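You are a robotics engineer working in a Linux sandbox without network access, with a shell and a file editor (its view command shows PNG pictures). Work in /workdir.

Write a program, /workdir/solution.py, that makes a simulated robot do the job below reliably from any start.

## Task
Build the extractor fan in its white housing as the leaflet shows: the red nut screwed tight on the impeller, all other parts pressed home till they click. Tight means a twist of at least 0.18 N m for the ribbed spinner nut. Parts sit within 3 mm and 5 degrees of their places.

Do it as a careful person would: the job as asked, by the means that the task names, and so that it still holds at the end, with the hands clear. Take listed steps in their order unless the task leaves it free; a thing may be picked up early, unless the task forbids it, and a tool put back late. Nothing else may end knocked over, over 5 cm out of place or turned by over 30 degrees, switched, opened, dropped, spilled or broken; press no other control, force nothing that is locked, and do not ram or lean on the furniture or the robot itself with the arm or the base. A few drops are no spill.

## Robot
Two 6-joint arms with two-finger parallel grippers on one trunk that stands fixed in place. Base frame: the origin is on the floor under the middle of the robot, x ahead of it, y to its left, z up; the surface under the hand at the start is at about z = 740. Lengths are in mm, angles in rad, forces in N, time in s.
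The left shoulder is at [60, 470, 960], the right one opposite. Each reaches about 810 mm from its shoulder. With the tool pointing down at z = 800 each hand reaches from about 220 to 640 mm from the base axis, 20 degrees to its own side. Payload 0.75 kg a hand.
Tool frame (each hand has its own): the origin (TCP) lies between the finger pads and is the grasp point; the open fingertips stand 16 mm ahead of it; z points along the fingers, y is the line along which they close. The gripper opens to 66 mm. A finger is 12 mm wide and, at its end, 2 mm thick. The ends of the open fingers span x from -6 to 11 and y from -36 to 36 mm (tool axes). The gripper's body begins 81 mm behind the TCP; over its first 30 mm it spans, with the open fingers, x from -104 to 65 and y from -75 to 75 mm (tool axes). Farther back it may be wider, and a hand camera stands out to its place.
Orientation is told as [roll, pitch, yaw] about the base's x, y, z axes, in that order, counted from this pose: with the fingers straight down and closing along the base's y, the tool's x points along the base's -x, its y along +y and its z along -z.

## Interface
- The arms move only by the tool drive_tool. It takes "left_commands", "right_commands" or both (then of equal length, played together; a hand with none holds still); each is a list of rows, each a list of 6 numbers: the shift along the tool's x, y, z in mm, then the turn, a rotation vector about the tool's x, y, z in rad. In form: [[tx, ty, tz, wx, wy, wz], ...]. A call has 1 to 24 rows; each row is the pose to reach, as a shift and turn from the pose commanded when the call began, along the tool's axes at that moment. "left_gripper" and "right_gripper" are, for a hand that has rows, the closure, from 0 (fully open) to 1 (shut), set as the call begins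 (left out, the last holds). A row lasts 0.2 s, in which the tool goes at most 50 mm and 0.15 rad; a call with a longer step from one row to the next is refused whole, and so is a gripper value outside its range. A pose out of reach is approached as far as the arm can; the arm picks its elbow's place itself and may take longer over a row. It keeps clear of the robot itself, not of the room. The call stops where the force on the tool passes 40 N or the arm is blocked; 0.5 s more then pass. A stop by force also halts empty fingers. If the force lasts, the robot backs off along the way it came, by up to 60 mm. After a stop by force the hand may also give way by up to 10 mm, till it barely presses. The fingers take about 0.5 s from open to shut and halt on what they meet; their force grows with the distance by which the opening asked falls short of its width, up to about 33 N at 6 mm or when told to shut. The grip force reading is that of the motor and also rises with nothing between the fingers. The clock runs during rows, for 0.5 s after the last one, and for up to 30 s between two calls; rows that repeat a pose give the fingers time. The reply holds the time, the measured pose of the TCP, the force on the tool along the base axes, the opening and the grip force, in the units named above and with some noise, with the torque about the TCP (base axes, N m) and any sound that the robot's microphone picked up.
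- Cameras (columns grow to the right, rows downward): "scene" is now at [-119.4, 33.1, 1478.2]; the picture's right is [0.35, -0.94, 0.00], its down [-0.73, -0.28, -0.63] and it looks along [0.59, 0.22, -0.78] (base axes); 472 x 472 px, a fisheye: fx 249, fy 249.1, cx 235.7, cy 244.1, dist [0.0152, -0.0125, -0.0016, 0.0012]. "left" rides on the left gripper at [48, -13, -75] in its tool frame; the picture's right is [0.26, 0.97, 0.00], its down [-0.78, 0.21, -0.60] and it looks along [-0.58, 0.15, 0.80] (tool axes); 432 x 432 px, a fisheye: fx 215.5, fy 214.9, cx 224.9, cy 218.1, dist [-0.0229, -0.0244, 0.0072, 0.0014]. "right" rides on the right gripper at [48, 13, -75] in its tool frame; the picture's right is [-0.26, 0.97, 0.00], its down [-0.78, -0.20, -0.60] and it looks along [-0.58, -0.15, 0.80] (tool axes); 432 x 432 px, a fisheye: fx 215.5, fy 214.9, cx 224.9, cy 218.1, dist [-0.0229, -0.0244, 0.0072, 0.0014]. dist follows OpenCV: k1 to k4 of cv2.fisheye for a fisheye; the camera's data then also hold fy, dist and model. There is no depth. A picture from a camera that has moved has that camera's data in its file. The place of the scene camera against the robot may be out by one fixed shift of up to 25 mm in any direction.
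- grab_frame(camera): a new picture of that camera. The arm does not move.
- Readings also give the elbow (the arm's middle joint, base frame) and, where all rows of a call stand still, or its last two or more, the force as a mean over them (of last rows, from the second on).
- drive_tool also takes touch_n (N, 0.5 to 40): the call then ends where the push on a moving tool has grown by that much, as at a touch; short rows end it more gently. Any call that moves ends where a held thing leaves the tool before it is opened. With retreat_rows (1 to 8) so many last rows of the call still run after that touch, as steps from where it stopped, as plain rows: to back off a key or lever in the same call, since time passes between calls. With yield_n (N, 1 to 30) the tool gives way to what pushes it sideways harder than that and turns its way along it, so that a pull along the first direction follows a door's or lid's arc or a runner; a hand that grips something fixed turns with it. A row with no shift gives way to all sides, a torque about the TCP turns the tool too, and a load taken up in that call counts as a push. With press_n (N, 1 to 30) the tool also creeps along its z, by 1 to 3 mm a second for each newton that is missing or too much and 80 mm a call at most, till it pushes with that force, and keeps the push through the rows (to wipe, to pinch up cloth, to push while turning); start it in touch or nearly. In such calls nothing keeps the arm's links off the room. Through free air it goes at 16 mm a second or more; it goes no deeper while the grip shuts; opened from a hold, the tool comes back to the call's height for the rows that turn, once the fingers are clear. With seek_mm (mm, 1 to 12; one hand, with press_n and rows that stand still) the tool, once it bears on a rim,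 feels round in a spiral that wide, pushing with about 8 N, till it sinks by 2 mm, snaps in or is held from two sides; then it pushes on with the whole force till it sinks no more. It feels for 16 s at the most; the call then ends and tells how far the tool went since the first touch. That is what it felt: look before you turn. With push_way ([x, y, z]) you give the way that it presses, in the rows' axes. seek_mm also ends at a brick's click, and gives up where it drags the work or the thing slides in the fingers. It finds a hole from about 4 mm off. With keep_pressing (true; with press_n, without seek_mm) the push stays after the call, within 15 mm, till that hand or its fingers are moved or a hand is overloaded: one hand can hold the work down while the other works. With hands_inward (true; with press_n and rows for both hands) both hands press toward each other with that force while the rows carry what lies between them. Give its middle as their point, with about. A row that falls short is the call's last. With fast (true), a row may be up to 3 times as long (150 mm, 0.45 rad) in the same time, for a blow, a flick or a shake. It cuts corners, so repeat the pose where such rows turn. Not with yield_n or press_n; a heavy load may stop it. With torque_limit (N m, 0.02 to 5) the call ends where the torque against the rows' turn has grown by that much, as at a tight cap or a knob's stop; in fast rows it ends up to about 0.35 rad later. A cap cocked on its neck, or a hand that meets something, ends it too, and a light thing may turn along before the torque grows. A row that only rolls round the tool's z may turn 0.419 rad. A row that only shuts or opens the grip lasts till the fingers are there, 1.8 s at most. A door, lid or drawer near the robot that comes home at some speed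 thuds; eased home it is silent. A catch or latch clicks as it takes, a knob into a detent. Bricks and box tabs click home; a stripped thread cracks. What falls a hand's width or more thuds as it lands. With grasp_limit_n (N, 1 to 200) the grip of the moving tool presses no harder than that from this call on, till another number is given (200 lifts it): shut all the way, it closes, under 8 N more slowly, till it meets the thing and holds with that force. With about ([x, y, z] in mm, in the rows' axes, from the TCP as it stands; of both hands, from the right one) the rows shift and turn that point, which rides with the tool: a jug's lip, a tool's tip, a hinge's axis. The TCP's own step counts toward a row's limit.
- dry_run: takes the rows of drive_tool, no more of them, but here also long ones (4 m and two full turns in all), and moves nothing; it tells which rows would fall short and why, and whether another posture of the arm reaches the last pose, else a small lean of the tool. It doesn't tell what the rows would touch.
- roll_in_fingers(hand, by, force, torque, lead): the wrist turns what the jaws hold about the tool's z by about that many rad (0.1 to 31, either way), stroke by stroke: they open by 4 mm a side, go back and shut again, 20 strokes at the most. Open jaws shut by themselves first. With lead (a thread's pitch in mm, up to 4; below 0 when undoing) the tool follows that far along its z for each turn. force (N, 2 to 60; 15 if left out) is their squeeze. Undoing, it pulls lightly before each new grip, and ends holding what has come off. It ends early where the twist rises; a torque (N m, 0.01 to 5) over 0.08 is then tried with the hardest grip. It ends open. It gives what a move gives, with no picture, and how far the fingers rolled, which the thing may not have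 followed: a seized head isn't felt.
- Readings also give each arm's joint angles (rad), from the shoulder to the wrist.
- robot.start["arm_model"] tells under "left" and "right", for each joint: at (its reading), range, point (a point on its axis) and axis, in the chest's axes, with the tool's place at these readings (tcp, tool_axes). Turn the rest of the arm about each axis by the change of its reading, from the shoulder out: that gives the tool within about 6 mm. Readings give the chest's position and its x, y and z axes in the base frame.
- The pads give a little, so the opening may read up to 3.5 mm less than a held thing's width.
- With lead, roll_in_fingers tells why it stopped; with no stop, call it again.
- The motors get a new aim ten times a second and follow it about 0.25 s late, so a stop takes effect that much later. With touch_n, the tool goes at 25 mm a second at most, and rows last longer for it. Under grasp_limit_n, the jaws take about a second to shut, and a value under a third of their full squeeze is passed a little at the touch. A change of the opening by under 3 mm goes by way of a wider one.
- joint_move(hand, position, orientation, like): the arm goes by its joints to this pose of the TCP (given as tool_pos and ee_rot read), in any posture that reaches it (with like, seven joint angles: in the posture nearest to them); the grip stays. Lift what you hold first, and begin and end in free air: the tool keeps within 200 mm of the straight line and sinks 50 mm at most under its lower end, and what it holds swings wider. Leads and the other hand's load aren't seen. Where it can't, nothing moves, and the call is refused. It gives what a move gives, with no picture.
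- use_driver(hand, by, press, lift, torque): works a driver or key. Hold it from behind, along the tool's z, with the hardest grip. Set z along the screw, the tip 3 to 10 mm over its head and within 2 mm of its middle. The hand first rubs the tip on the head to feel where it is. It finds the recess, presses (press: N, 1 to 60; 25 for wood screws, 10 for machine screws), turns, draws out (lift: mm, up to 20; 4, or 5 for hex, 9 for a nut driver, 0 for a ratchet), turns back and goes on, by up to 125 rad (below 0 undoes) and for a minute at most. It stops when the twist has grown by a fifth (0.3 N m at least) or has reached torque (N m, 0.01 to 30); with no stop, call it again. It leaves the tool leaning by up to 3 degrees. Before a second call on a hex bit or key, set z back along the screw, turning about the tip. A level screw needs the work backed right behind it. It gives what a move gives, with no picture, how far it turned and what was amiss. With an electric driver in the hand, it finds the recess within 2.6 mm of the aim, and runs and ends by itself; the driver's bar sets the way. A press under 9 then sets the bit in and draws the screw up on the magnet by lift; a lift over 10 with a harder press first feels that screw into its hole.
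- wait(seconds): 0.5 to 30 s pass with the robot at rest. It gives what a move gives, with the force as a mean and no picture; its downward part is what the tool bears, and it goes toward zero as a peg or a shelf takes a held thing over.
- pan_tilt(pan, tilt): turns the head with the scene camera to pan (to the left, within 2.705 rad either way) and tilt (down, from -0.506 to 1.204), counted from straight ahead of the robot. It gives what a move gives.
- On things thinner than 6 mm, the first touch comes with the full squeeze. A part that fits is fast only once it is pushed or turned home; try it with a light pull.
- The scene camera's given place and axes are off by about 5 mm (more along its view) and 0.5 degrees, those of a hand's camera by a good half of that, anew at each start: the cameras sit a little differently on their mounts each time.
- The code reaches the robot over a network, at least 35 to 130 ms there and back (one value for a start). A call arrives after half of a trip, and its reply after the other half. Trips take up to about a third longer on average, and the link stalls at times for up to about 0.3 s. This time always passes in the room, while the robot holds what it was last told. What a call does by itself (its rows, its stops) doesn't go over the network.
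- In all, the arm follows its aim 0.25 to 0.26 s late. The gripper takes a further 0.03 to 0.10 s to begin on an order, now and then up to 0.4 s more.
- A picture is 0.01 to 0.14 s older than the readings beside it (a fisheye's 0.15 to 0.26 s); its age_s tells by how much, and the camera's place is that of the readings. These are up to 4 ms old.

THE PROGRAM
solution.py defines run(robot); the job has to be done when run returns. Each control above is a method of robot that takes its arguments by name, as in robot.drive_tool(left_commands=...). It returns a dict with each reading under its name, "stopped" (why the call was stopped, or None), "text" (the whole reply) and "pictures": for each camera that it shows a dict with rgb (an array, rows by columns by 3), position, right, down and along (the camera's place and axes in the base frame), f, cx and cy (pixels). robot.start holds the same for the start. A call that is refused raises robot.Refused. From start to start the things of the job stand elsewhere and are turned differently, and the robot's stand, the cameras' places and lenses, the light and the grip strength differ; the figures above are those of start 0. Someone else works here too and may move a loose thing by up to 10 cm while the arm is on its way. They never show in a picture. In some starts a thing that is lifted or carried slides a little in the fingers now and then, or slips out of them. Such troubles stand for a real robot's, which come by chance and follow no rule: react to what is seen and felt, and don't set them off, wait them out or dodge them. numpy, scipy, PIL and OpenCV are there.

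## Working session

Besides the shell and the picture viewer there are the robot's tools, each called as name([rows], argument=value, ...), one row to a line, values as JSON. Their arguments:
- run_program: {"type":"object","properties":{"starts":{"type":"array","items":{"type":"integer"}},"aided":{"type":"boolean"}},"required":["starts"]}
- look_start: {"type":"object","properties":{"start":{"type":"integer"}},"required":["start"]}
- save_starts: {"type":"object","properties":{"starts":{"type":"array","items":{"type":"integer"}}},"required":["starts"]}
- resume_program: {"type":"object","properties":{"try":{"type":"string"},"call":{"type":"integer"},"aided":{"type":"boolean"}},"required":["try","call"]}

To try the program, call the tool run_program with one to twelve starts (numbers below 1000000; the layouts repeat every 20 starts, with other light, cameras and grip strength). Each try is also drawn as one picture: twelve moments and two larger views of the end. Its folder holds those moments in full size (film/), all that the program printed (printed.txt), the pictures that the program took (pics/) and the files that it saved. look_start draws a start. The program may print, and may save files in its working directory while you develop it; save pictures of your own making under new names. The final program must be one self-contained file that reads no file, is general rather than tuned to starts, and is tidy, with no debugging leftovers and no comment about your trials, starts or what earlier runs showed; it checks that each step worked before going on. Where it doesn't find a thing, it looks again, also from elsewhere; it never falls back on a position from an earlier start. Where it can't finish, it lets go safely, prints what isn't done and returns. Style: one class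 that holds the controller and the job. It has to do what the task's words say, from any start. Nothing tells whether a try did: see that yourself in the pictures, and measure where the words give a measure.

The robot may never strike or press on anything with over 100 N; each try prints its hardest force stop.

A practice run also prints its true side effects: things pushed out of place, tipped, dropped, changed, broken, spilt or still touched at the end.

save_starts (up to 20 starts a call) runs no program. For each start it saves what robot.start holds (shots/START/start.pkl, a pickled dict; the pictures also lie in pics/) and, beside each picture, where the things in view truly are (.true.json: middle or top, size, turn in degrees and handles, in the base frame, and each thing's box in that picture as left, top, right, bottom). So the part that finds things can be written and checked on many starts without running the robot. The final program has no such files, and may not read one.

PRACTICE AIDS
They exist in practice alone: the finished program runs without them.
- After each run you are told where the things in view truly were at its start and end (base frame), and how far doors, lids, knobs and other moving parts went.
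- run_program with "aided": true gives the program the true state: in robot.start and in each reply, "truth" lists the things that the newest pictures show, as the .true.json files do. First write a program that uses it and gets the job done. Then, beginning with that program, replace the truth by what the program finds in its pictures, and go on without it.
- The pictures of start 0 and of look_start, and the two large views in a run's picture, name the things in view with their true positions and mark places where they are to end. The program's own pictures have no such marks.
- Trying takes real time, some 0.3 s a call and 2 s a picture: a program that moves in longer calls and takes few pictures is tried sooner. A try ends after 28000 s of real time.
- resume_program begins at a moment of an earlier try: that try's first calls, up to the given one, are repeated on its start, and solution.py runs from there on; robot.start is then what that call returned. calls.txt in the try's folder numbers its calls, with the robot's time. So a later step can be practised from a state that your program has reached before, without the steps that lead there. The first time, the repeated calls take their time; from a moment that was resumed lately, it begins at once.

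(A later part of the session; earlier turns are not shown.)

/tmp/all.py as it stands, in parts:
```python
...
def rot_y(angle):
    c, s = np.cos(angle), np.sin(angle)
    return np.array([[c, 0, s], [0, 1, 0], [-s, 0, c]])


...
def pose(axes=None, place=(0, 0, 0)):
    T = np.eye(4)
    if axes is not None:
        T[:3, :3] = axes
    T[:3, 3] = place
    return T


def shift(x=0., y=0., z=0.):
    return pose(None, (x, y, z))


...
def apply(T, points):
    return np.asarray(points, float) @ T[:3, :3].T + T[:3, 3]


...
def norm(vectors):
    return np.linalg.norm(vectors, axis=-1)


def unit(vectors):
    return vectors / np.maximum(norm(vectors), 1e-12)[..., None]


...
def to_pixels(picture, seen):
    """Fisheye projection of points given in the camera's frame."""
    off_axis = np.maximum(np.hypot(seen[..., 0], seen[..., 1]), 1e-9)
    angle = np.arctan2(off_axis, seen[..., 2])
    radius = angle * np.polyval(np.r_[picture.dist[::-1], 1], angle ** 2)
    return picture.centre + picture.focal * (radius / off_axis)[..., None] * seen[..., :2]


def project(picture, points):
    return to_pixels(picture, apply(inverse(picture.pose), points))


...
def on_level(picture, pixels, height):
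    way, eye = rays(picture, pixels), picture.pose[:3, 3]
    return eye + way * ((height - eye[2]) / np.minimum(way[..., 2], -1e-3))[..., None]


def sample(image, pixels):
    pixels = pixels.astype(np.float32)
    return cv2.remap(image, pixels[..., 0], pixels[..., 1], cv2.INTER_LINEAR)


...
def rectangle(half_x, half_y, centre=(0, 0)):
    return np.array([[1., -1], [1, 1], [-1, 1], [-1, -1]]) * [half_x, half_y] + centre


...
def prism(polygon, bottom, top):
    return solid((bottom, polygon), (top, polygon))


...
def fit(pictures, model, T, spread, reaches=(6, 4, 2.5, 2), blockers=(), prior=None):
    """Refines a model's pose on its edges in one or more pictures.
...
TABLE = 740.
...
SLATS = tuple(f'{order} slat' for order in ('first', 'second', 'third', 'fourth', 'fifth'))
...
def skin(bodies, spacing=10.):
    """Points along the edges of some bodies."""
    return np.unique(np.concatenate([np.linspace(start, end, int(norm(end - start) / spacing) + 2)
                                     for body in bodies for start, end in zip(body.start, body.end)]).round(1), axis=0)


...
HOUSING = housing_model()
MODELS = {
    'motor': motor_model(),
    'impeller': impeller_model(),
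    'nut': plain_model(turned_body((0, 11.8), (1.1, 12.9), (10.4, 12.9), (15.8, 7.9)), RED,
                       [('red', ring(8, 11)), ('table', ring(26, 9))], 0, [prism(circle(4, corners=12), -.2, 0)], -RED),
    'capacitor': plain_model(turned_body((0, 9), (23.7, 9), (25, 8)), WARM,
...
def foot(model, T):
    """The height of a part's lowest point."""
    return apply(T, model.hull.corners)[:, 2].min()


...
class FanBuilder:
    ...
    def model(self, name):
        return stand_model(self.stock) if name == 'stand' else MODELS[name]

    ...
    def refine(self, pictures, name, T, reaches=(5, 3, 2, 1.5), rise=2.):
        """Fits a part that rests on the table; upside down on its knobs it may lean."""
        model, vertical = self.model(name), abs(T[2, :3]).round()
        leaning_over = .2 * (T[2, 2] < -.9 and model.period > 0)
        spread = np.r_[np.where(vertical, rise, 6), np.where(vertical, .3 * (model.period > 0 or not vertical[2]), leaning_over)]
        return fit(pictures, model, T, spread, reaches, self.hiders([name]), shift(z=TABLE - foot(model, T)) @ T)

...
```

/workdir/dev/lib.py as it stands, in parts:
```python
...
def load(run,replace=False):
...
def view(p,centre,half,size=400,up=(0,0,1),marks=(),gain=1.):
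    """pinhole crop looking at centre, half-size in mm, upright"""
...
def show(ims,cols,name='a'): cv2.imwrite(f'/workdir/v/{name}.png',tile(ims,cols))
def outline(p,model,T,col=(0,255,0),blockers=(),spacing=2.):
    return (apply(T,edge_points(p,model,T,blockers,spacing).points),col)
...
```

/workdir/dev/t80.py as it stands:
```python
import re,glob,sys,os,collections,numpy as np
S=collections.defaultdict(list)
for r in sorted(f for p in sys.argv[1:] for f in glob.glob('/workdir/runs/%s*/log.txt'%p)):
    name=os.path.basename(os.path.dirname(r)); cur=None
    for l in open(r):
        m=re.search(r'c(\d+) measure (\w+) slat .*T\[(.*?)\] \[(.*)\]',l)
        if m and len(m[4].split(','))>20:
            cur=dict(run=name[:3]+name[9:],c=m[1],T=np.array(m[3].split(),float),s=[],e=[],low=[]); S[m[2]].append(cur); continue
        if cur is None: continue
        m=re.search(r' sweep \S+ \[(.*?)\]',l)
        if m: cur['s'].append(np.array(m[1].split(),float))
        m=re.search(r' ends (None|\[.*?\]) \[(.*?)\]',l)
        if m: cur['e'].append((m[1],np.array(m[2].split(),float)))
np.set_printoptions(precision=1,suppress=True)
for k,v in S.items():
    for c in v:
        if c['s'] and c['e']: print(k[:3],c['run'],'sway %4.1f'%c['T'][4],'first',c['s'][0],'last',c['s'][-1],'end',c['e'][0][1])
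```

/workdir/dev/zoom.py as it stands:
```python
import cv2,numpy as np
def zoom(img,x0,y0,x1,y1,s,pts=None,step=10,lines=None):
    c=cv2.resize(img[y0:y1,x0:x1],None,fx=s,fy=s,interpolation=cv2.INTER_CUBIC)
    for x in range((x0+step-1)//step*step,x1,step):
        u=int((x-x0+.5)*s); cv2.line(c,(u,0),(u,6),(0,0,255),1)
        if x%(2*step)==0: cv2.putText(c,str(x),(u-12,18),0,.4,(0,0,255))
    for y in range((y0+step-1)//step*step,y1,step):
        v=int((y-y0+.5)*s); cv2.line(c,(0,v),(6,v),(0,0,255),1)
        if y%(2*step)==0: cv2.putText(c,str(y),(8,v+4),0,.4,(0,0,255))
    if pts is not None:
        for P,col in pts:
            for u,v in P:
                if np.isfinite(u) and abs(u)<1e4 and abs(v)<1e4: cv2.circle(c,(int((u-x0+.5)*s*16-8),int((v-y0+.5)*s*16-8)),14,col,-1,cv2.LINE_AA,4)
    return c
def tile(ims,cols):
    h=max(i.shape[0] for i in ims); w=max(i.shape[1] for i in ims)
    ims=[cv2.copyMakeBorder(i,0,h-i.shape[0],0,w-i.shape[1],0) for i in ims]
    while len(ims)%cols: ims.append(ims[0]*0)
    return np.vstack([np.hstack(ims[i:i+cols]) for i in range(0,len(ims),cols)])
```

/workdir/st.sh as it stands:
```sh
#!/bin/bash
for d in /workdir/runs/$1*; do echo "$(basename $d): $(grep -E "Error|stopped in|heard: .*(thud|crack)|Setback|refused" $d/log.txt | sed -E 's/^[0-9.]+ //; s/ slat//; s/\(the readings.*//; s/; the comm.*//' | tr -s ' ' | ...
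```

run_program(starts=[100,101,102,103,104,105,106,107], aided=true)

```text
start 100: the program ran to its end; ended at 1428 s after 1111 calls; force stops 0; side effects: none; picture: runs/073_start100/film.png
truly, at the start (base frame, mm): fan impeller middle [629.0, 204.0, 753.0], turned -88.0 degrees; fan motor middle [433.0, 157.0, 776.0], turned -91.0 degrees; ribbed spinner nut middle [580.0, -434.0, 748.0], turned -77.0 degrees; capacitor middle [575.0, -363.0, 752.0], turned -86.0 degrees; timer module middle [680.0, -317.0, 752.0], turned -70.0 degrees; switch module middle [716.0, -268.0, 752.0], turned -90.0 degrees; fan cover middle [512.0, -214.0, 761.0], turned -116.0 degrees; grille slat middle [503.0, 326.0, 760.0], turned -85.0 degrees; grille slat middle [531.0, 329.0, 760.0], turned -85.0 degrees; grille slat middle [558.0, 331.0, 760.0], turned -85.0 degrees; grille slat middle [586.0, 333.0, 760.0], turned -85.0 degrees; grille slat middle [614.0, 335.0, 760.0], turned -85.0 degrees; slat stand middle [558.0, 331.0, 748.0], turned -85.0 degrees
truly, at the end (base frame, mm): fan impeller middle [581.0, 1.0, 801.0], turned -136.0 degrees; ribbed spinner nut middle [580.0, 0.0, 822.0], turned -137.0 degrees; fan cover middle [580.0, 0.0, 827.0], turned -90.0 degrees; grille slat middle [618.0, 0.0, 846.0], turned -90.0 degrees; grille slat middle [529.0, 335.0, 760.0], turned -86.0 degrees; grille slat middle [558.0, 331.0, 760.0], turned -86.0 degrees; grille slat middle [586.0, 333.0, 760.0], turned -86.0 degrees; grille slat middle [614.0, 335.0, 760.0], turned -86.0 degrees; slat stand middle [558.0, 331.0, 748.0], turned -86.0 degrees
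Trying again: the second slat slipped out of the fingers.
Trying again: the second slat did not click home.
Trying again: the second slat did not click home.
Trying again: the second slat did not click home.
Stopped: the second slat did not click home. Not done: second slat, third slat, fourth slat, fifth slat

start 101: the program ran to its end; ended at 1823 s after 1425 calls; force stops 0; side effects: none; picture: runs/073_start101/film.png
truly, at the start (base frame, mm): fan impeller middle [639.0, 191.0, 753.0], turned -70.0 degrees; fan motor middle [539.0, 215.0, 776.0], turned -96.0 degrees; ribbed spinner nut middle [489.0, -428.0, 748.0], turned -105.0 degrees; capacitor middle [532.0, -409.0, 752.0], turned -66.0 degrees; timer module middle [642.0, -398.0, 752.0], turned -55.0 degrees; switch module middle [712.0, -400.0, 752.0], turned -75.0 degrees; fan cover middle [529.0, -256.0, 761.0], turned -95.0 degrees; grille slat middle [536.0, 336.0, 760.0], turned -63.0 degrees; grille slat middle [561.0, 349.0, 760.0], turned -63.0 degrees; grille slat middle [586.0, 361.0, 760.0], turned -63.0 degrees; grille slat middle [610.0, 374.0, 760.0], turned -63.0 degrees; grille slat middle [635.0, 387.0, 760.0], turned -63.0 degrees; slat stand middle [586.0, 361.0, 748.0], turned -63.0 degrees
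truly, at the end (base frame, mm): fan impeller middle [581.0, 0.0, 801.0], turned 165.0 degrees; ribbed spinner nut middle [580.0, 0.0, 822.0], turned 131.0 degrees; timer module middle [580.0, -72.0, 819.0], turned -89.0 degrees; fan cover middle [580.0, 0.0, 827.0], turned -90.0 degrees; grille slat middle [618.0, 0.0, 846.0], turned -90.0 degrees; grille slat middle [599.0, 0.0, 846.0], turned -90.0 degrees; grille slat middle [580.0, 0.0, 846.0], turned -90.0 degrees; grille slat middle [561.0, 0.0, 846.0], turned -90.0 degrees; grille slat middle [542.0, 0.0, 846.0], turned -90.0 degrees; slat stand middle [585.0, 362.0, 748.0], turned -63.0 degrees
Trying again: the switch did not go into its seat.
The fan is built.

start 102: the program ran to its end; ended at 1644 s after 1199 calls; force stops 0; side effects: none; picture: runs/073_start102/film.png
truly, at the start (base frame, mm): fan impeller middle [651.0, 189.0, 753.0], turned -113.0 degrees; fan motor middle [534.0, 205.0, 776.0], turned -59.0 degrees; timer module middle [638.0, -372.0, 752.0], turned -58.0 degrees; switch module middle [671.0, -429.0, 752.0], turned -81.0 degrees; fan cover middle [588.0, -228.0, 761.0], turned -86.0 degrees; grille slat middle [555.0, 383.0, 760.0], turned -121.0 degrees; grille slat middle [579.0, 369.0, 760.0], turned -121.0 degrees; grille slat middle [603.0, 355.0, 760.0], turned -121.0 degrees; grille slat middle [627.0, 341.0, 760.0], turned -121.0 degrees; grille slat middle [651.0, 326.0, 760.0], turned -121.0 degrees
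truly, at the end (base frame, mm): fan impeller middle [581.0, 0.0, 801.0], turned 173.0 degrees; ribbed spinner nut middle [580.0, 0.0, 822.0], turned -180.0 degrees; timer module middle [580.0, -72.0, 818.0], turned -90.0 degrees; fan cover middle [580.0, 0.0, 827.0], turned -90.0 degrees; grille slat middle [618.0, 0.0, 846.0], turned 90.0 degrees; grille slat middle [599.0, 0.0, 846.0], turned 90.0 degrees; grille slat middle [580.0, 0.0, 846.0], turned 90.0 degrees; grille slat middle [561.0, 0.0, 846.0], turned 90.0 degrees; grille slat middle [542.0, 0.0, 846.0], turned 90.0 degrees; slat stand middle [602.0, 356.0, 748.0], turned -121.0 degrees
The fan is built.

start 103: the program ran to its end; ended at 1646 s after 1216 calls; force stops 0; side effects: none; picture: runs/073_start103/film.png
truly, at the start (base frame, mm): fan impeller middle [550.0, 193.0, 753.0], turned -76.0 degrees; fan motor middle [397.0, 137.0, 776.0], turned -95.0 degrees; ribbed spinner nut middle [405.0, -409.0, 748.0], turned -70.0 degrees; capacitor middle [672.0, -396.0, 752.0], turned -99.0 degrees; timer module middle [498.0, -428.0, 752.0], turned -73.0 degrees; switch module middle [713.0, -339.0, 752.0], turned -69.0 degrees; fan cover middle [511.0, -204.0, 761.0], turned -104.0 degrees; grille slat middle [494.0, 354.0, 760.0], turned -103.0 degrees; grille slat middle [521.0, 348.0, 760.0], turned -103.0 degrees; grille slat middle [549.0, 342.0, 760.0], turned -103.0 degrees; grille slat middle [576.0, 336.0, 760.0], turned -103.0 degrees; grille slat middle [603.0, 330.0, 760.0], turned -103.0 degrees; slat stand middle [549.0, 342.0, 748.0], turned -103.0 degrees
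truly, at the end (base frame, mm): fan impeller middle [582.0, 0.0, 801.0], turned -166.0 degrees; ribbed spinner nut middle [580.0, 0.0, 822.0], turned -102.0 degrees; timer module middle [580.0, -72.0, 818.0], turned -90.0 degrees; fan cover middle [580.0, 0.0, 827.0], turned -90.0 degrees; grille slat middle [618.0, 0.0, 846.0], turned -90.0 degrees; grille slat middle [599.0, 0.0, 846.0], turned -90.0 degrees; grille slat middle [580.0, 0.0, 846.0], turned -90.0 degrees; grille slat middle [561.0, 0.0, 846.0], turned -90.0 degrees; grille slat middle [542.0, 0.0, 846.0], turned -90.0 degrees; slat stand middle [548.0, 342.0, 748.0], turned -102.0 degrees
The fan is built.

start 104: the program ran to its end; ended at 1507 s after 1102 calls; force stops 0; side effects: none; picture: runs/073_start104/film.png
truly, at the start (base frame, mm): fan impeller middle [560.0, 175.0, 753.0], turned -88.0 degrees; fan motor middle [417.0, 179.0, 776.0], turned -74.0 degrees; ribbed spinner nut middle [391.0, -360.0, 748.0], turned -59.0 degrees; capacitor middle [448.0, -386.0, 752.0], turned -88.0 degrees; timer module middle [640.0, -405.0, 752.0], turned -90.0 degrees; switch module middle [726.0, -288.0, 752.0], turned -116.0 degrees; fan cover middle [551.0, -243.0, 761.0], turned -76.0 degrees; grille slat middle [527.0, 391.0, 760.0], turned -115.0 degrees; grille slat middle [552.0, 380.0, 760.0], turned -115.0 degrees; grille slat middle [577.0, 368.0, 760.0], turned -115.0 degrees; grille slat middle [603.0, 356.0, 760.0], turned -115.0 degrees; grille slat middle [628.0, 345.0, 760.0], turned -115.0 degrees; slat stand middle [577.0, 368.0, 748.0], turned -115.0 degrees
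truly, at the end (base frame, mm): fan impeller middle [580.0, 1.0, 801.0], turned -142.0 degrees; fan cover middle [580.0, 0.0, 827.0], turned -90.0 degrees; grille slat middle [618.0, 0.0, 846.0], turned 90.0 degrees; grille slat middle [599.0, 0.0, 846.0], turned 90.0 degrees; grille slat middle [580.0, 0.0, 846.0], turned 90.0 degrees; grille slat middle [568.0, 277.0, 756.0], turned -115.0 degrees; grille slat middle [629.0, 344.0, 760.0], turned -115.0 degrees; slat stand middle [578.0, 368.0, 748.0], turned -115.0 degrees
Trying again: the cover was not seen in the fingers.
Trying again: the fourth slat slipped out of the fingers.
Trying again: the fourth slat caught on the rim of a slot.
Trying again: the fourth slat caught on the rim of a slot.
Trying again: the fourth slat caught on the rim of a slot.
Stopped: the fourth slat caught on the rim of a slot. Not done: fourth slat, fifth slat

start 105: the program ran to its end; ended at 1732 s after 1316 calls; force stops 2, the hardest at 40 N; side effects: none; picture: runs/073_start105/film.png
truly, at the start (base frame, mm): fan impeller middle [561.0, 208.0, 753.0], turned -117.0 degrees; fan motor middle [459.0, 61.0, 776.0], turned -72.0 degrees; ribbed spinner nut middle [376.0, -372.0, 748.0], turned -111.0 degrees; timer module middle [757.0, -319.0, 752.0], turned -91.0 degrees; switch module middle [655.0, -440.0, 752.0], turned -73.0 degrees; fan cover middle [523.0, -222.0, 761.0], turned -81.0 degrees; grille slat middle [554.0, 354.0, 760.0], turned -58.0 degrees; grille slat middle [577.0, 369.0, 760.0], turned -58.0 degrees; grille slat middle [601.0, 384.0, 760.0], turned -58.0 degrees; grille slat middle [625.0, 399.0, 760.0], turned -58.0 degrees; grille slat middle [649.0, 414.0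, 760.0], turned -58.0 degrees
truly, at the end (base frame, mm): fan impeller middle [580.0, -1.0, 801.0], turned 58.0 degrees; ribbed spinner nut middle [580.0, 0.0, 822.0], turned 83.0 degrees; timer module middle [580.0, -72.0, 819.0], turned -89.0 degrees; fan cover middle [580.0, 0.0, 827.0], turned -90.0 degrees; grille slat middle [618.0, 0.0, 846.0], turned -90.0 degrees; grille slat middle [599.0, 0.0, 846.0], turned -90.0 degrees; grille slat middle [580.0, 0.0, 846.0], turned -90.0 degrees; grille slat middle [561.0, 0.0, 846.0], turned -90.0 degrees; grille slat middle [542.0, 0.0, 846.0], turned -90.0 degrees; slat stand middle [599.0, 383.0, 748.0], turned -58.0 degrees
Trying again: the nut is not tight.
The fan is built.

start 106: the program ran to its end; ended at 1569 s after 1078 calls; force stops 1, the hardest at 40 N; side effects: none; picture: runs/073_start106/film.png
truly, at the start (base frame, mm): fan impeller middle [619.0, 243.0, 753.0], turned -87.0 degrees; fan motor middle [397.0, 56.0, 776.0], turned -114.0 degrees; ribbed spinner nut middle [400.0, -266.0, 748.0], turned -53.0 degrees; timer module middle [670.0, -276.0, 752.0], turned -83.0 degrees; switch module middle [603.0, -441.0, 752.0], turned -114.0 degrees; fan cover middle [535.0, -255.0, 761.0], turned -89.0 degrees; grille slat middle [543.0, 369.0, 760.0], turned -80.0 degrees; grille slat middle [571.0, 374.0, 760.0], turned -80.0 degrees; grille slat middle [598.0, 379.0, 760.0], turned -80.0 degrees; grille slat middle [626.0, 384.0, 760.0], turned -80.0 degrees; grille slat middle [654.0, 389.0, 760.0], turned -80.0 degrees
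truly, at the end (base frame, mm): fan impeller middle [580.0, 1.0, 801.0], turned -135.0 degrees; ribbed spinner nut middle [580.0, 0.0, 822.0], turned -129.0 degrees; timer module middle [580.0, -72.0, 819.0], turned -90.0 degrees; fan cover middle [580.0, 0.0, 827.0], turned -90.0 degrees; grille slat middle [618.0, 0.0, 846.0], turned -90.0 degrees; grille slat middle [599.0, 0.0, 846.0], turned -90.0 degrees; grille slat middle [580.0, 0.0, 846.0], turned -90.0 degrees; grille slat middle [561.0, 0.0, 846.0], turned -90.0 degrees; grille slat middle [542.0, 0.0, 846.0], turned -90.0 degrees; slat stand middle [597.0, 379.0, 748.0], turned -80.0 degrees
The fan is built.

start 107: the program ran to its end; ended at 1427 s after 1049 calls; force stops 2, the hardest at 40 N; side effects: none; picture: runs/073_start107/film.png
truly, at the start (base frame, mm): fan impeller middle [634.0, 222.0, 753.0], turned -95.0 degrees; fan motor middle [489.0, 127.0, 776.0], turned -55.0 degrees; ribbed spinner nut middle [434.0, -409.0, 748.0], turned -57.0 degrees; timer module middle [681.0, -298.0, 752.0], turned -94.0 degrees; switch module middle [722.0, -343.0, 752.0], turned -117.0 degrees; fan cover middle [537.0, -239.0, 761.0], turned -84.0 degrees; grille slat middle [407.0, 335.0, 760.0], turned -77.0 degrees; grille slat middle [435.0, 342.0, 760.0], turned -77.0 degrees; grille slat middle [462.0, 348.0, 760.0], turned -77.0 degrees; grille slat middle [489.0, 354.0, 760.0], turned -77.0 degrees; grille slat middle [517.0, 360.0, 760.0], turned -77.0 degrees; slat stand middle [462.0, 348.0, 748.0], turned -77.0 degrees
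truly, at the end (base frame, mm): fan impeller middle [580.0, 1.0, 801.0], turned -126.0 degrees; fan motor middle [580.0, 0.0, 786.0], turned -102.0 degrees; ribbed spinner nut middle [580.0, 0.0, 822.0], turned -156.0 degrees; timer module middle [580.0, -72.0, 819.0], turned -90.0 degrees; fan cover middle [580.0, 0.0, 827.0], turned -90.0 degrees; grille slat middle [618.0, 0.0, 846.0], turned -90.0 degrees; grille slat middle [599.0, 0.0, 846.0], turned -90.0 degrees; grille slat middle [580.0, 0.0, 846.0], turned -90.0 degrees; grille slat middle [561.0, 0.0, 846.0], turned -90.0 degrees; grille slat middle [542.0, 0.0, 846.0], turned -90.0 degrees; slat stand middle [461.0, 348.0, 748.0], turned -78.0 degrees
The fan is built.
```

```bash
cd /workdir && ./st.sh 073; for r in 073_start100 073_start104; do grep -B5 -A6 "slipped" runs/$r/log.txt | grep -v -E "picture|align" | cut -c1-200; done; python3 dev/t80.py 073 | grep fif | tr -s ' '
```

```text
073_start100:  c753 !! stopped in row 6 (left hand): the held thing left the tool;c753 Setback the second slipped out of the fingers;c851 Setback the second did not click home;c938 Setback the second did not click home;c1022 Setback the second did not click home;c1110 Setback the second did not click home; | c124 c171 c451 c530 c581 c633 c674 c736  | D: 29 16 15 13 13 
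073_start101: c835 Setback the switch did not go into its seat; | c130 c182 c569 c661 c717 c911 c954 c1015 c1167 c1261 c1351 c1423  | D: 162 132 89 44 1 -41 -46 -46 -47 -50 -51 -52 
073_start102:  c814 !! stopped in row 2 (left hand): the held thing left the tool; | c123 c170 c572 c654 c706 c757 c797 c884 c949 c1040 c1126 c1197  | D: -37 -37 -37 -45 -50 -50 -60 -62 -62 -63 
073_start103:  | c122 c173 c607 c689 c740 c791 c832 c902 c974 c1040 c1128 c1214  | D: -136 -169 -169 154 112 71 52 52 51 49 47 47 
073_start104:  c243 !! heard: snap | stopped in row 2 (right hand): the held thing left the tool;c732 Setback the cover was not seen in the fingers; c835 !! stopped in row 2 (left hand): the held thing left the tool; c1006 !! stopped in row 8 (left hand): the held thing left the tool;c1006 Setback the fourth slipped out of the fingers;c1032 Setback the fourth caught on the rim of a slot;c1055 Setback the fourth caught on the rim of a slot;c1077 Setback the fourth caught on the rim of a slot;c1100 Setback the fourth caught on the rim of a slot; | c123 c164 c496 c575 c621 c707 c753 c820 c924 c989  | D: 124 83 66 66 39 39 
073_start105:  c455 !! heard: pop | stopped in row 6 (right hand): the force on the tool passed its limit at 40 N ;c526 Setback the nut is not tight; c559 !! heard: pop | stopped in row 6 (right hand): the force on the tool passed its limit at 40 N ; | c124 c177 c626 c719 c774 c824 c864 c933 c1082 c1142 c1235 c1314  | D: 156 114 71 47 43 43 43 42 40 38 38 35 35 35 
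073_start106:  c470 !! stopped in row 6 (right hand): the force on the tool passed its limit at 40 N ; | c141 c182 c527 c604 c654 c707 c744 c815 c879 c940 c1001 c1076  | D: 128 128 75 37 34 29 29 29 
073_start107:  c398 !! heard: pop | stopped in row 6 (right hand): the force on the tool passed its limit at 40 N ; c455 !! heard: pop | stopped in row 6 (right hand): the force on the tool passed its limit at 40 N ; | c123 c165 c474 c554 c601 c651 c692 c756 c818 c886 c977 c1047  | D: -47 -51 -52 -54 -54 
1025.2 c747 settled left 1 [ 0.45 -0.22  0.21 -0.   -0.19 -0.17]
1027.5 c749 gripped second slat 3.80 [ -4.17  -0.    63.46 -88.88 -88.88  53.41] True
1030.1 c751 go right 35.52 0.00 T[ 400.  -330.   980.   -29.5  167.5    2.6]
1033.8 c752 go left 24.80 24.77 T[593.5  57.5 887.8  89.2  89.4 -53.6]
   c753 !! stopped in row 6 (left hand): the held thing left the tool; the commanded pose is now the measured one
1035.7 c753 Setback the second slat slipped out of the fingers
1035.7 c753 go left 108.53 0.00 T[400.  330.  980.   29.5 167.5  -2.6]
1041.3 c755 watch right 170 45 30
1041.3 c755 go right 23.51 0.00 T[544.5 -32.8 891.5 -58.  140.   15.5]
   truth slat 529 335 760 y-86 t0; slat 558 331 760 y-86 t0; slat 586 333 760 y-86 t0; slat 614 335 760 y-86 t0; slat stand 558 331 748 y-86 t0
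1387.4 c1000 settled left 1 [-0.37  0.29 -0.74  0.01 -0.03 -0.03]
1389.7 c1002 gripped fourth slat 3.80 [ 11.79  -0.    33.44 -88.88 -88.88  53.41] True
1392.2 c1004 go right 34.34 0.00 T[ 400.  -330.   980.   -29.5  167.5    2.6]
1396.5 c1005 go left 22.29 69.95 T[561.1  21.9 887.1  89.5  89.2 -53.8]
   c1006 !! stopped in row 8 (left hand): the held thing left the tool; the commanded pose is now the measured one
1399.1 c1006 Setback the fourth slat slipped out of the fingers
1399.1 c1006 go left 114.80 0.00 T[400.  330.  980.   29.5 167.5  -2.6]
1404.0 c1008 watch right 170 45 30
1404.0 c1008 go right 23.94 0.00 T[512.5 -33.  891.2 -58.  140.   15.5]
   truth slat 568 277 756 y-115 t6; slat 629 344 760 y-115 t0
fif 073101 sway 0.0 first [-0.1 2.1 4.3] last [-0.1 2.1 4.3] end [-0.7 1.3 2.1]
fif 073102 sway 0.1 first [-0.1 1.6 8.3] last [-1.2 1.2 1.2] end [-1.2 1.6 1.3]
fif 073103 sway -0.2 first [0.4 2.4 7.4] last [ 0.1 -1.2 6.8] end [ 0.6 -0.4 0.5]
fif 073105 sway -0.1 first [1.1 2.4 7.9] last [0.6 0.4 4.7] end [0.4 0.9 1.9]
fif 073106 sway 0.2 first [ 0.7 2.5 11.7] last [-0.3 0.3 3.1] end [-0.4 0.7 2.9]
fif 073107 sway -0.5 first [-0.4 2.5 5. ] last [-0.4 2.5 5. ] end [-1. 2.8 3.3]
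```

```bash
cd /workdir && for d in runs/072*; do grep -A8 DROP $d/log.txt | grep -E "DROP|truth" | cut -d' ' -f3- | tr -s ' ' | cut -c1-170; done
```

```text
DROP second slat 0.26 T[521.9 328.9 887.6 0.2 0.4 3.7] 0.00
 truth slat 529 328 760 y-86 t0; slat 557 331 760 y-86 t0; slat 585 332 760 y-86 t0; slat 613 334 760 y-86 t0; slat stand 557 331 748 y-86 t0
DROP third slat 0.85 T[582.9 25.2 882.1 0.6 0.2 0.2] 0.00
 truth slat 528 328 760 y-87 t0; slat 584 332 760 y-87 t0; slat 597 24 808 y-122 t65; slat 612 334 760 y-87 t0; slat stand 556 330 748 y-87 t0
DROP fourth slat 0.30 T[583.1 313.1 888. 0.7 0.8 2.5] 0.00
 truth slat 528 329 760 y-87 t0; slat 590 312 767 y-88 t0; slat 611 333 760 y-87 t0; slat stand 555 331 748 y-87 t0
DROP fifth slat 0.70 T[585. 120.4 887.1 1.9 0.3 1. ] 0.00
 truth slat 526 329 760 y-87 t0; slat 577 313 759 y-92 t90; slat 595 245 766 y90 t179; slat stand 553 331 748 y-87 t0
DROP first slat 0.20 T[448.5 328.8 883.5 0.7 0.1 24.6] 0.00
DROP second slat 1.00 T[597. 2.6 872. 0.3 0.3 0.1] 0.00
 truth slat 599 0 847 y-90 t0
DROP third slat 0.22 T[498.5 350.3 886.5 0.1 -0.2 24.3] 0.00
 truth slat 501 347 760 y-65 t0
DROP fourth slat 0.75 T[586.2 110. 885.5 0.7 0.3 6.1] 0.00
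 truth impeller 589 185 753 y-111 t0; slat 501 346 760 y-65 t0; slat 645 192 742 y81 t90
DROP fifth slat 0.19 T[549.2 372.7 878.4 0.1 0.4 24.5] 0.00
 truth slat 500 346 760 y-65 t0; slat 553 368 760 y-66 t0; slat stand 501 346 748 y-65 t0
DROP second slat 0.61 T[603.1 167.5 886.6 1.6 -0.7 7.1] 0.00
 truth slat 570 157 755 y-124 t84
DROP third slat 0.12 T[497.6 329.9 841.3 0.1 0.3 19.2] 0.00
 truth slat 490 332 760 y-71 t0; slat 517 341 760 y-71 t0; slat 543 350 760 y-71 t0; slat stand 490 332 748 y-71 t0
DROP fourth slat 1.03 T[567.1 -5. 873.1 -0.2 -0. -0.6] 0.00
 truth slat 557 -1 851 y-88 t90
DROP fifth slat 0.00 T[550.8 347.6 783.6 -0.1 0.3 19.1] 0.00
DROP first slat 0.98 T[614.7 -7.5 874.6 0.1 -9.8 -1.1] 0.00
 truth slat 494 325 760 y-69 t0; slat 616 -1 852 y-92 t7; slat stand 494 325 748 y-69 t0
DROP second slat 0.52 T[571.1 219.4 889.1 0.8 0.8 11.2] 0.00
 truth slat 493 325 760 y-69 t0; slat 519 335 760 y-70 t0; slat 545 345 760 y-69 t0; slat 562 236 759 y-79 t88; slat stand 493 325 748 y-69 t0
DROP third slat 0.80 T[594.2 71.1 881.8 0.8 0.2 3. ] 0.00
 truth slat 520 335 760 y-70 t0; slat 546 345 760 y-70 t0; slat 562 236 759 y-79 t90; slat 601 82 851 y-125 t90; slat 617 -1 852 y-91 t7; slat stand 494 326 748 y-70 t0
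DROP fourth slat 0.10 T[520.5 330.9 831.8 0.4 -0.5 19.8] 0.00
 truth slat 520 337 760 y-70 t0; slat 548 346 760 y-70 t12; slat 563 237 759 y-80 t90; slat stand 495 326 748 y-70 t0
DROP fifth slat 0.87 T[550.2 17.9 881.8 0.6 0.5 0.4] 0.00
 truth slat 524 338 760 y-71 t4; slat 555 29 803 y-96 t69; slat 564 237 759 y-80 t88; slat 601 81 851 y-124 t90; slat stand 498 327 748 y-70 t0
DROP third slat 0.67 T[597.3 179.8 880.9 3.1 -0.1 4.8] 0.00
 truth impeller 641 200 753 y-86 t0; slat 527 391 760 y-78 t0; slat 588 157 750 y-76 t0
DROP fourth slat 0.68 T[595. 172.3 882.6 2.7 -0.1 5.1] 0.00
 truth impeller 641 199 753 y-86 t0; slat 509 168 742 y-60 t90; slat 554 397 760 y-78 t0
DROP fifth slat 0.60 T[592.4 219.1 884.9 2.6 0.4 6.5] 0.00
 truth impeller 645 200 753 y-85 t0; slat 575 213 745 y-67 t70; slat 579 154 744 y-71 t89
DROP third slat 0.15 T[476.5 358. 861.8 0.2 -0.8 -20.2] 0.00
 truth slat 466 363 764 y-113 t8; slat 495 351 760 y-109 t0
DROP fourth slat 0.16 T[501. 348.5 864.7 0. 0.7 -20. ] 0.00
 truth slat 467 362 764 y-113 t4; slat 498 349 764 y-112 t12
DROP fifth slat 0.44 T[554.1 244.8 879.5 3.4 -0.7 -15.4] 0.00
 truth slat 466 364 764 y-113 t4; slat 494 351 760 y-109 t0; slat 551 249 750 y-104 t0; slat stand 468 361 748 y-110 t0
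```

```bash
cd /workdir/dev && cat > t81.py <<'E'
exec(open('/workdir/dev/lib.py').read())
def cases():
    out=[]
    for d in sorted(glob.glob('/workdir/runs/072*')):
        P,D=load(os.path.basename(d)); Q=[p for p in P if hasattr(p,'at')]; old=[]
        for a,b in zip(Q[::2],Q[1::2]):
            T={tuple(t['centre']):t for p in (a,b) for t in p.truth or [] if t['name']=='grille slat'}
            out.append((os.path.basename(d),D['b'],a,b,list(T.values())))
    return out
if __name__=='__main__':
    C=cases(); ims=[]
    print(C[0][4][0])
    for k in map(int,sys.argv[1:]):
        n,b,p,q,T=C[k]
        for x in (p,q): ims.append(view(x,np.r_[p.at[:2,3],780],150,330))
    show(ims,4)
    print([(i,c[0][9:],c[2].at[:2,3].round()) for i,c in enumerate(C)])
E
python3 t81.py 1 3 7 9 11 15
```

```text
{'name': 'grille slat', 'centre': [618.0, 0.0, 846.0], 'size': [127.0, 5.0, 20.0], 'yaw': -90.0, 'tilt': 0, 'foot_top_z': [836.0, 856.0]}
[(0, '80', array([522., 329.])), (1, '80', array([583.,  25.])), (2, '80', array([583., 313.])), (3, '80', array([585., 120.])), (4, '93', array([449., 329.])), (5, '93', array([597.,   3.])), (6, '93', array([499., 350.])), (7, '93', array([586., 110.])), (8, '93', array([549., 373.])), (9, '95', array([603., 167.])), (10, '95', array([498., 330.])), (11, '95', array([567.,  -5.])), (12, '95', array([551., 348.])), (13, '96', array([615.,  -7.])), (14, '96', array([571., 219.])), (15, '96', array([594.,  71.])), (16, '96', array([521., 331.])), (17, '96', array([550.,  18.])), (18, '97', array([597., 180.])), (19, '97', array([595., 172.])), (20, '97', array([592., 219.])), (21, '98', array([477., 358.])), (22, '98', array([501., 349.])), (23, '98', array([554., 245.]))]
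```

View /workdir/v/a.png

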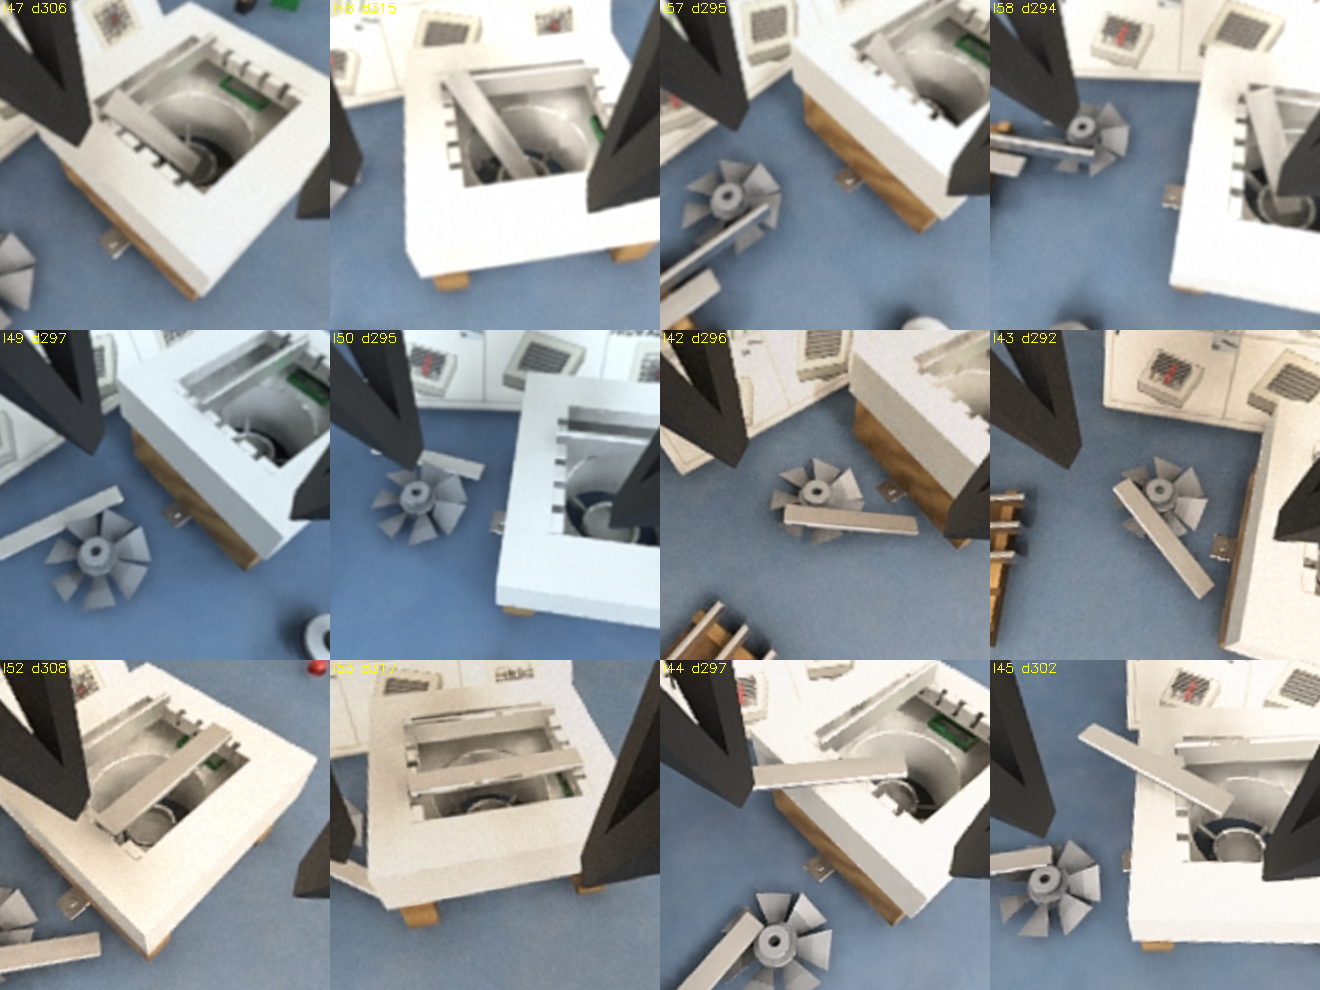

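```bash
cd /workdir/dev && python3 -c "import cv2;print(cv2.__version__,cv2.createLineSegmentDetector())" && cat > t82.py <<'E'
exec(open('/workdir/dev/t81.py').read().split("if __name__")[0])
import time
def straight_edges(picture):
    """The pixels at both ends of each long straight edge in a picture."""
    def seen_at(flat): return to_pixels(picture, np.concatenate([(flat - 330) / 220, np.ones_like(flat[..., :1])], -1))
    straightened = sample(picture.rgb, seen_at(np.dstack(np.meshgrid(np.arange(660.), np.arange(660.)))))
    lines = cv2.createLineSegmentDetector(quant=1.).detect(straightened.mean(2).astype(np.uint8))[0].reshape(-1, 2, 2)
    return seen_at(lines[norm(lines[:, 0] - lines[:, 1]) > 25].astype(float))

def edges_in_space(pictures, heights):
    """Straight edges, best first, each put at the heights at which the other pictures show it too."""
    found, along = [], np.linspace(0, 1, 14)[:, None]
    levels = np.array([pair for pair in product(heights, repeat=2) if abs(pair[0] - pair[1]) < 70])
    slopes = [np.dstack([cv2.Sobel(cv2.GaussianBlur(p.rgb.mean(2), (0, 0), 1.2), -1, *k) / 8 for k in ((1, 0), (0, 1))]) for p in pictures]
    for picture in pictures:
        for pixels in straight_edges(picture):
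            ends = on_level(picture, pixels, levels)
            length = norm(ends[:, 0] - ends[:, 1])
            ends = ends[(35 < length) & (length < 135)]
            if len(ends):
                points = ends[:, :1] + along * (ends[:, 1:] - ends[:, :1])
                steps = []
                for other, slope in zip(pictures, slopes):
                    seen = project(other, points)
                    across = unit(seen[:, -1:] - seen[:, :1])[..., ::-1] * [1, -1]
                    steps.append(abs(np.clip((sample(slope, seen) * across).sum(2), -6, 6).mean(1)))
                score = np.sort(steps, 0)[-2 if len(steps)>2 else 0]+np.mean(steps,0)
                best = score.argmax()
                found.append((score[best] * norm(ends[best, 0] - ends[best, 1]) ** .5, ends[best]))
    return [ends for _, ends in sorted(found, key=lambda edge: -edge[0])]
WALLS=[prism(rectangle(18.2, 93.1, (x, 0)), 0, 42) for x in (-74.9, 74.9)]+[prism(rectangle(93.1, 18.2, (0,y)), 0, 42) for y in (-74.9, 74.9)]
def slat_guesses(ends):
    way = unit(ends[1] - ends[0]); side = unit(np.cross(way, [0, 0, 1]))
    edge = pose(np.c_[side, way, np.cross(side, way)], ends.mean(0))
    spare = max(63.5 - norm(ends[1] - ends[0]) / 2, 0)
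    return [edge @ pose(rot_y(roll)) @ shift(y=y) for roll in np.arange(4) * np.pi / 2 for y in ((-spare, spare) if spare > 4 else (0,))]
def find(b,pics,stock,places,centre,verbose=False):
    b.stock=stock; b.places=dict(places)
    for n in SLATS:
        if n not in b.seated: b.places.pop(n,None)
    b.places['stand']=b.refine(pics,'stand',b.places['stand']).pose
    things=[(body,T) for n,T in b.places.items() for body in (WALLS if n=='cover' else b.model(n).bodies+[prism(rectangle(70,50),0,10)] if n=='stand' else [b.model(n).hull] if n not in('impeller','motor') else b.model(n).bodies)]+[(HOUSING.hull,b.housing)]
    hiders=[(body,T,0.) for body,T in things]
    from scipy.spatial import cKDTree
    known=cKDTree(np.concatenate([apply(T,skin([body],3.)) for body,T in things]))
    E=[e for e in edges_in_space(pics,np.arange(738,880,2.5)) if np.mean(known.query(np.linspace(*e,9))[0]<4)<.7 and norm(e.mean(0)[:2]-centre[:2])<220 and e[:,0].max()<790]
    R=[]
    for k,e in enumerate(E[:16]):
        for g in slat_guesses(e):
            if foot(MODELS[SLATS[0]],g)<TABLE-8: continue
            f=fit(pics,MODELS[SLATS[0]],g,np.array([5,5,5,.1,.3,.1]),(5,3,2,1.5),hiders); f.k=k; R.append(f)
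    R.sort(key=lambda f:-f.count*f.share**2)
    return E,R
if __name__=='__main__':
    C=cases(); ims=[]
    for k in (map(int,sys.argv[1:]) if len(sys.argv)>1 else range(len(C))):
        n,b,p,q,T=C[k]; t0=time.time()
        E,R=find(b,[p,q],p.stock,p.places,p.at[:3,3]); out=[]; seen=[]
        for f in R:
            c=apply(f.pose,[0,0,10])
            if any(norm(c-s)<8 for s in seen): continue
            seen.append(c); t=min(T,key=lambda t:norm(c-t['centre']))
            out.append('e%d %.2f/%d err%.0f t%.0f/%d'%(f.k,f.share,f.count,norm(c-t['centre']),np.degrees(np.arccos(abs(f.pose[2,2]))),t['tilt']))
        print(k,len(E),'%.0fs'%(time.time()-t0),' | '.join(out[:4]),flush=True)
        for x in (p,q): ims.append(view(x,np.r_[p.at[:2,3],780],170,330,marks=[(np.linspace(*e,20),(0,0,255)) for e in E[:16]]+[outline(x,MODELS[SLATS[0]],f.pose) for f in R[:1]]))
    show(ims[:12],4)
E
python3 t82.py
```

```text
4.12.0 < cv2.LineSegmentDetector 0x7fc3ab35cc10>
0 42 3s e4 0.68/73 err13 t88/0 | e8 0.57/98 err4 t29/0 | e6 0.56/90 err13 t86/0 | e10 0.68/56 err2 t33/0
1 68 4s e7 0.60/104 err16 t63/0 | e4 0.79/57 err114 t5/65 | e7 0.57/104 err18 t63/0 | e5 0.78/50 err106 t90/65
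2 48 3s e8 0.74/130 err5 t21/0 | e10 0.80/110 err19 t25/0 | e2 0.65/137 err10 t19/0 | e8 0.65/118 err19 t21/0
3 54 4s e1 0.80/152 err9 t27/179 | e2 0.65/122 err8 t90/90 | e8 0.67/83 err9 t16/0 | e1 0.57/108 err12 t2/179
4 39 3s e10 0.73/126 err4 t22/0 | e0 0.61/123 err15 t83/0 | e8 0.85/53 err7 t9/0 | e11 0.69/65 err5 t6/0
5 68 5s e0 0.79/110 err111 t9/0 | e0 0.85/62 err98 t83/0 | e14 0.53/111 err20 t19/0 | e5 0.81/44 err77 t3/0
6 45 4s e2 0.77/157 err3 t17/0 | e4 0.73/138 err4 t25/0 | e10 0.69/102 err5 t28/0 | e8 0.57/122 err16 t80/0
7 75 5s e13 0.74/70 err99 t71/90 | e7 0.74/29 err76 t8/0 | e1 0.76/26 err158 t85/90 | e13 0.53/51 err88 t23/90
8 45 4s e4 0.78/164 err3 t4/0 | e8 0.79/159 err5 t17/0 | e8 0.49/101 err7 t61/0 | e7 0.42/101 err15 t86/0
9 70 4s e5 0.83/193 err8 t79/84 | e10 0.75/90 err8 t2/0 | e2 0.76/73 err7 t6/0 | e6 0.73/70 err9 t22/0
10 38 4s e7 0.77/146 err13 t25/0 | e7 0.63/125 err22 t26/0 | e3 0.74/70 err13 t86/0 | e0 0.53/107 err25 t49/0
11 66 4s e8 0.73/147 err93 t10/90 | e6 0.94/67 err86 t1/90 | e7 0.94/64 err72 t89/90 | e0 0.70/89 err8 t80/84
12 45 3s e3 0.90/145 err12 t16/0 | e15 0.76/122 err14 t25/0 | e5 0.58/95 err44 t14/0 | e3 0.57/88 err20 t69/0
13 47 4s e0 0.87/71 err143 t3/7 | e11 0.64/79 err90 t89/7 | e12 0.79/44 err98 t3/7 | e12 0.77/43 err102 t7/7
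14 59 4s e4 0.81/161 err7 t84/88 | e5 0.75/80 err5 t2/0 | e3 0.56/113 err16 t69/0 | e4 0.54/103 err15 t13/88
15 79 4s e5 0.87/174 err6 t85/90 | e10 0.56/136 err11 t82/90 | e0 0.62/104 err14 t10/90 | e10 0.54/125 err17 t85/90
16 44 4s e1 0.84/135 err9 t24/0 | e1 0.62/125 err14 t84/0 | e6 0.59/75 err101 t4/0 | e4 0.97/28 err12 t12/12
17 59 5s e12 0.81/154 err11 t5/7 | e3 0.69/91 err6 t84/88 | e12 0.61/84 err7 t84/7 | e0 0.92/36 err62 t89/69
18 70 5s e2 0.79/152 err5 t21/0 | e9 0.79/73 err212 t65/0 | e12 0.78/72 err205 t68/0 | e12 0.64/59 err221 t65/0
19 71 4s e6 0.76/145 err6 t23/0 | e2 0.63/148 err6 t73/90 | e11 0.74/67 err211 t68/0 | e7 0.47/112 err107 t8/0
20 84 4s e3 0.76/149 err5 t80/89 | e2 0.70/136 err7 t22/70 | e13 0.83/85 err198 t67/70 | e4 0.64/139 err4 t71/90
21 35 5s e3 0.74/145 err9 t27/8 | e10 0.77/72 err8 t18/0 | e8 0.66/79 err9 t20/0 | e0 0.66/71 err7 t75/0
22 40 4s e8 0.73/153 err8 t21/4 | e5 0.74/140 err12 t21/12 | e0 0.53/117 err16 t12/0 | e10 0.56/95 err1 t85/0
23 61 4s e6 0.83/162 err8 t25/0 | e7 0.81/161 err7 t11/0 | e9 0.75/155 err5 t4/4 | e5 0.65/112 err152 t63/0/workdir/dev/t82.py:63: RuntimeWarning: invalid value encountered in arccos
  out.append('e%d %.2f/%d err%.0f t%.0f/%d'%(f.k,f.share,f.count,norm(c-t['centre']),np.degrees(np.arccos(abs(f.pose[2,2]))),t['tilt']))
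```

```bash
cd /workdir/dev && python3 t82.py 0 7 11 18 21 23 >/dev/null 2>&1
```

```text
(no output)
```

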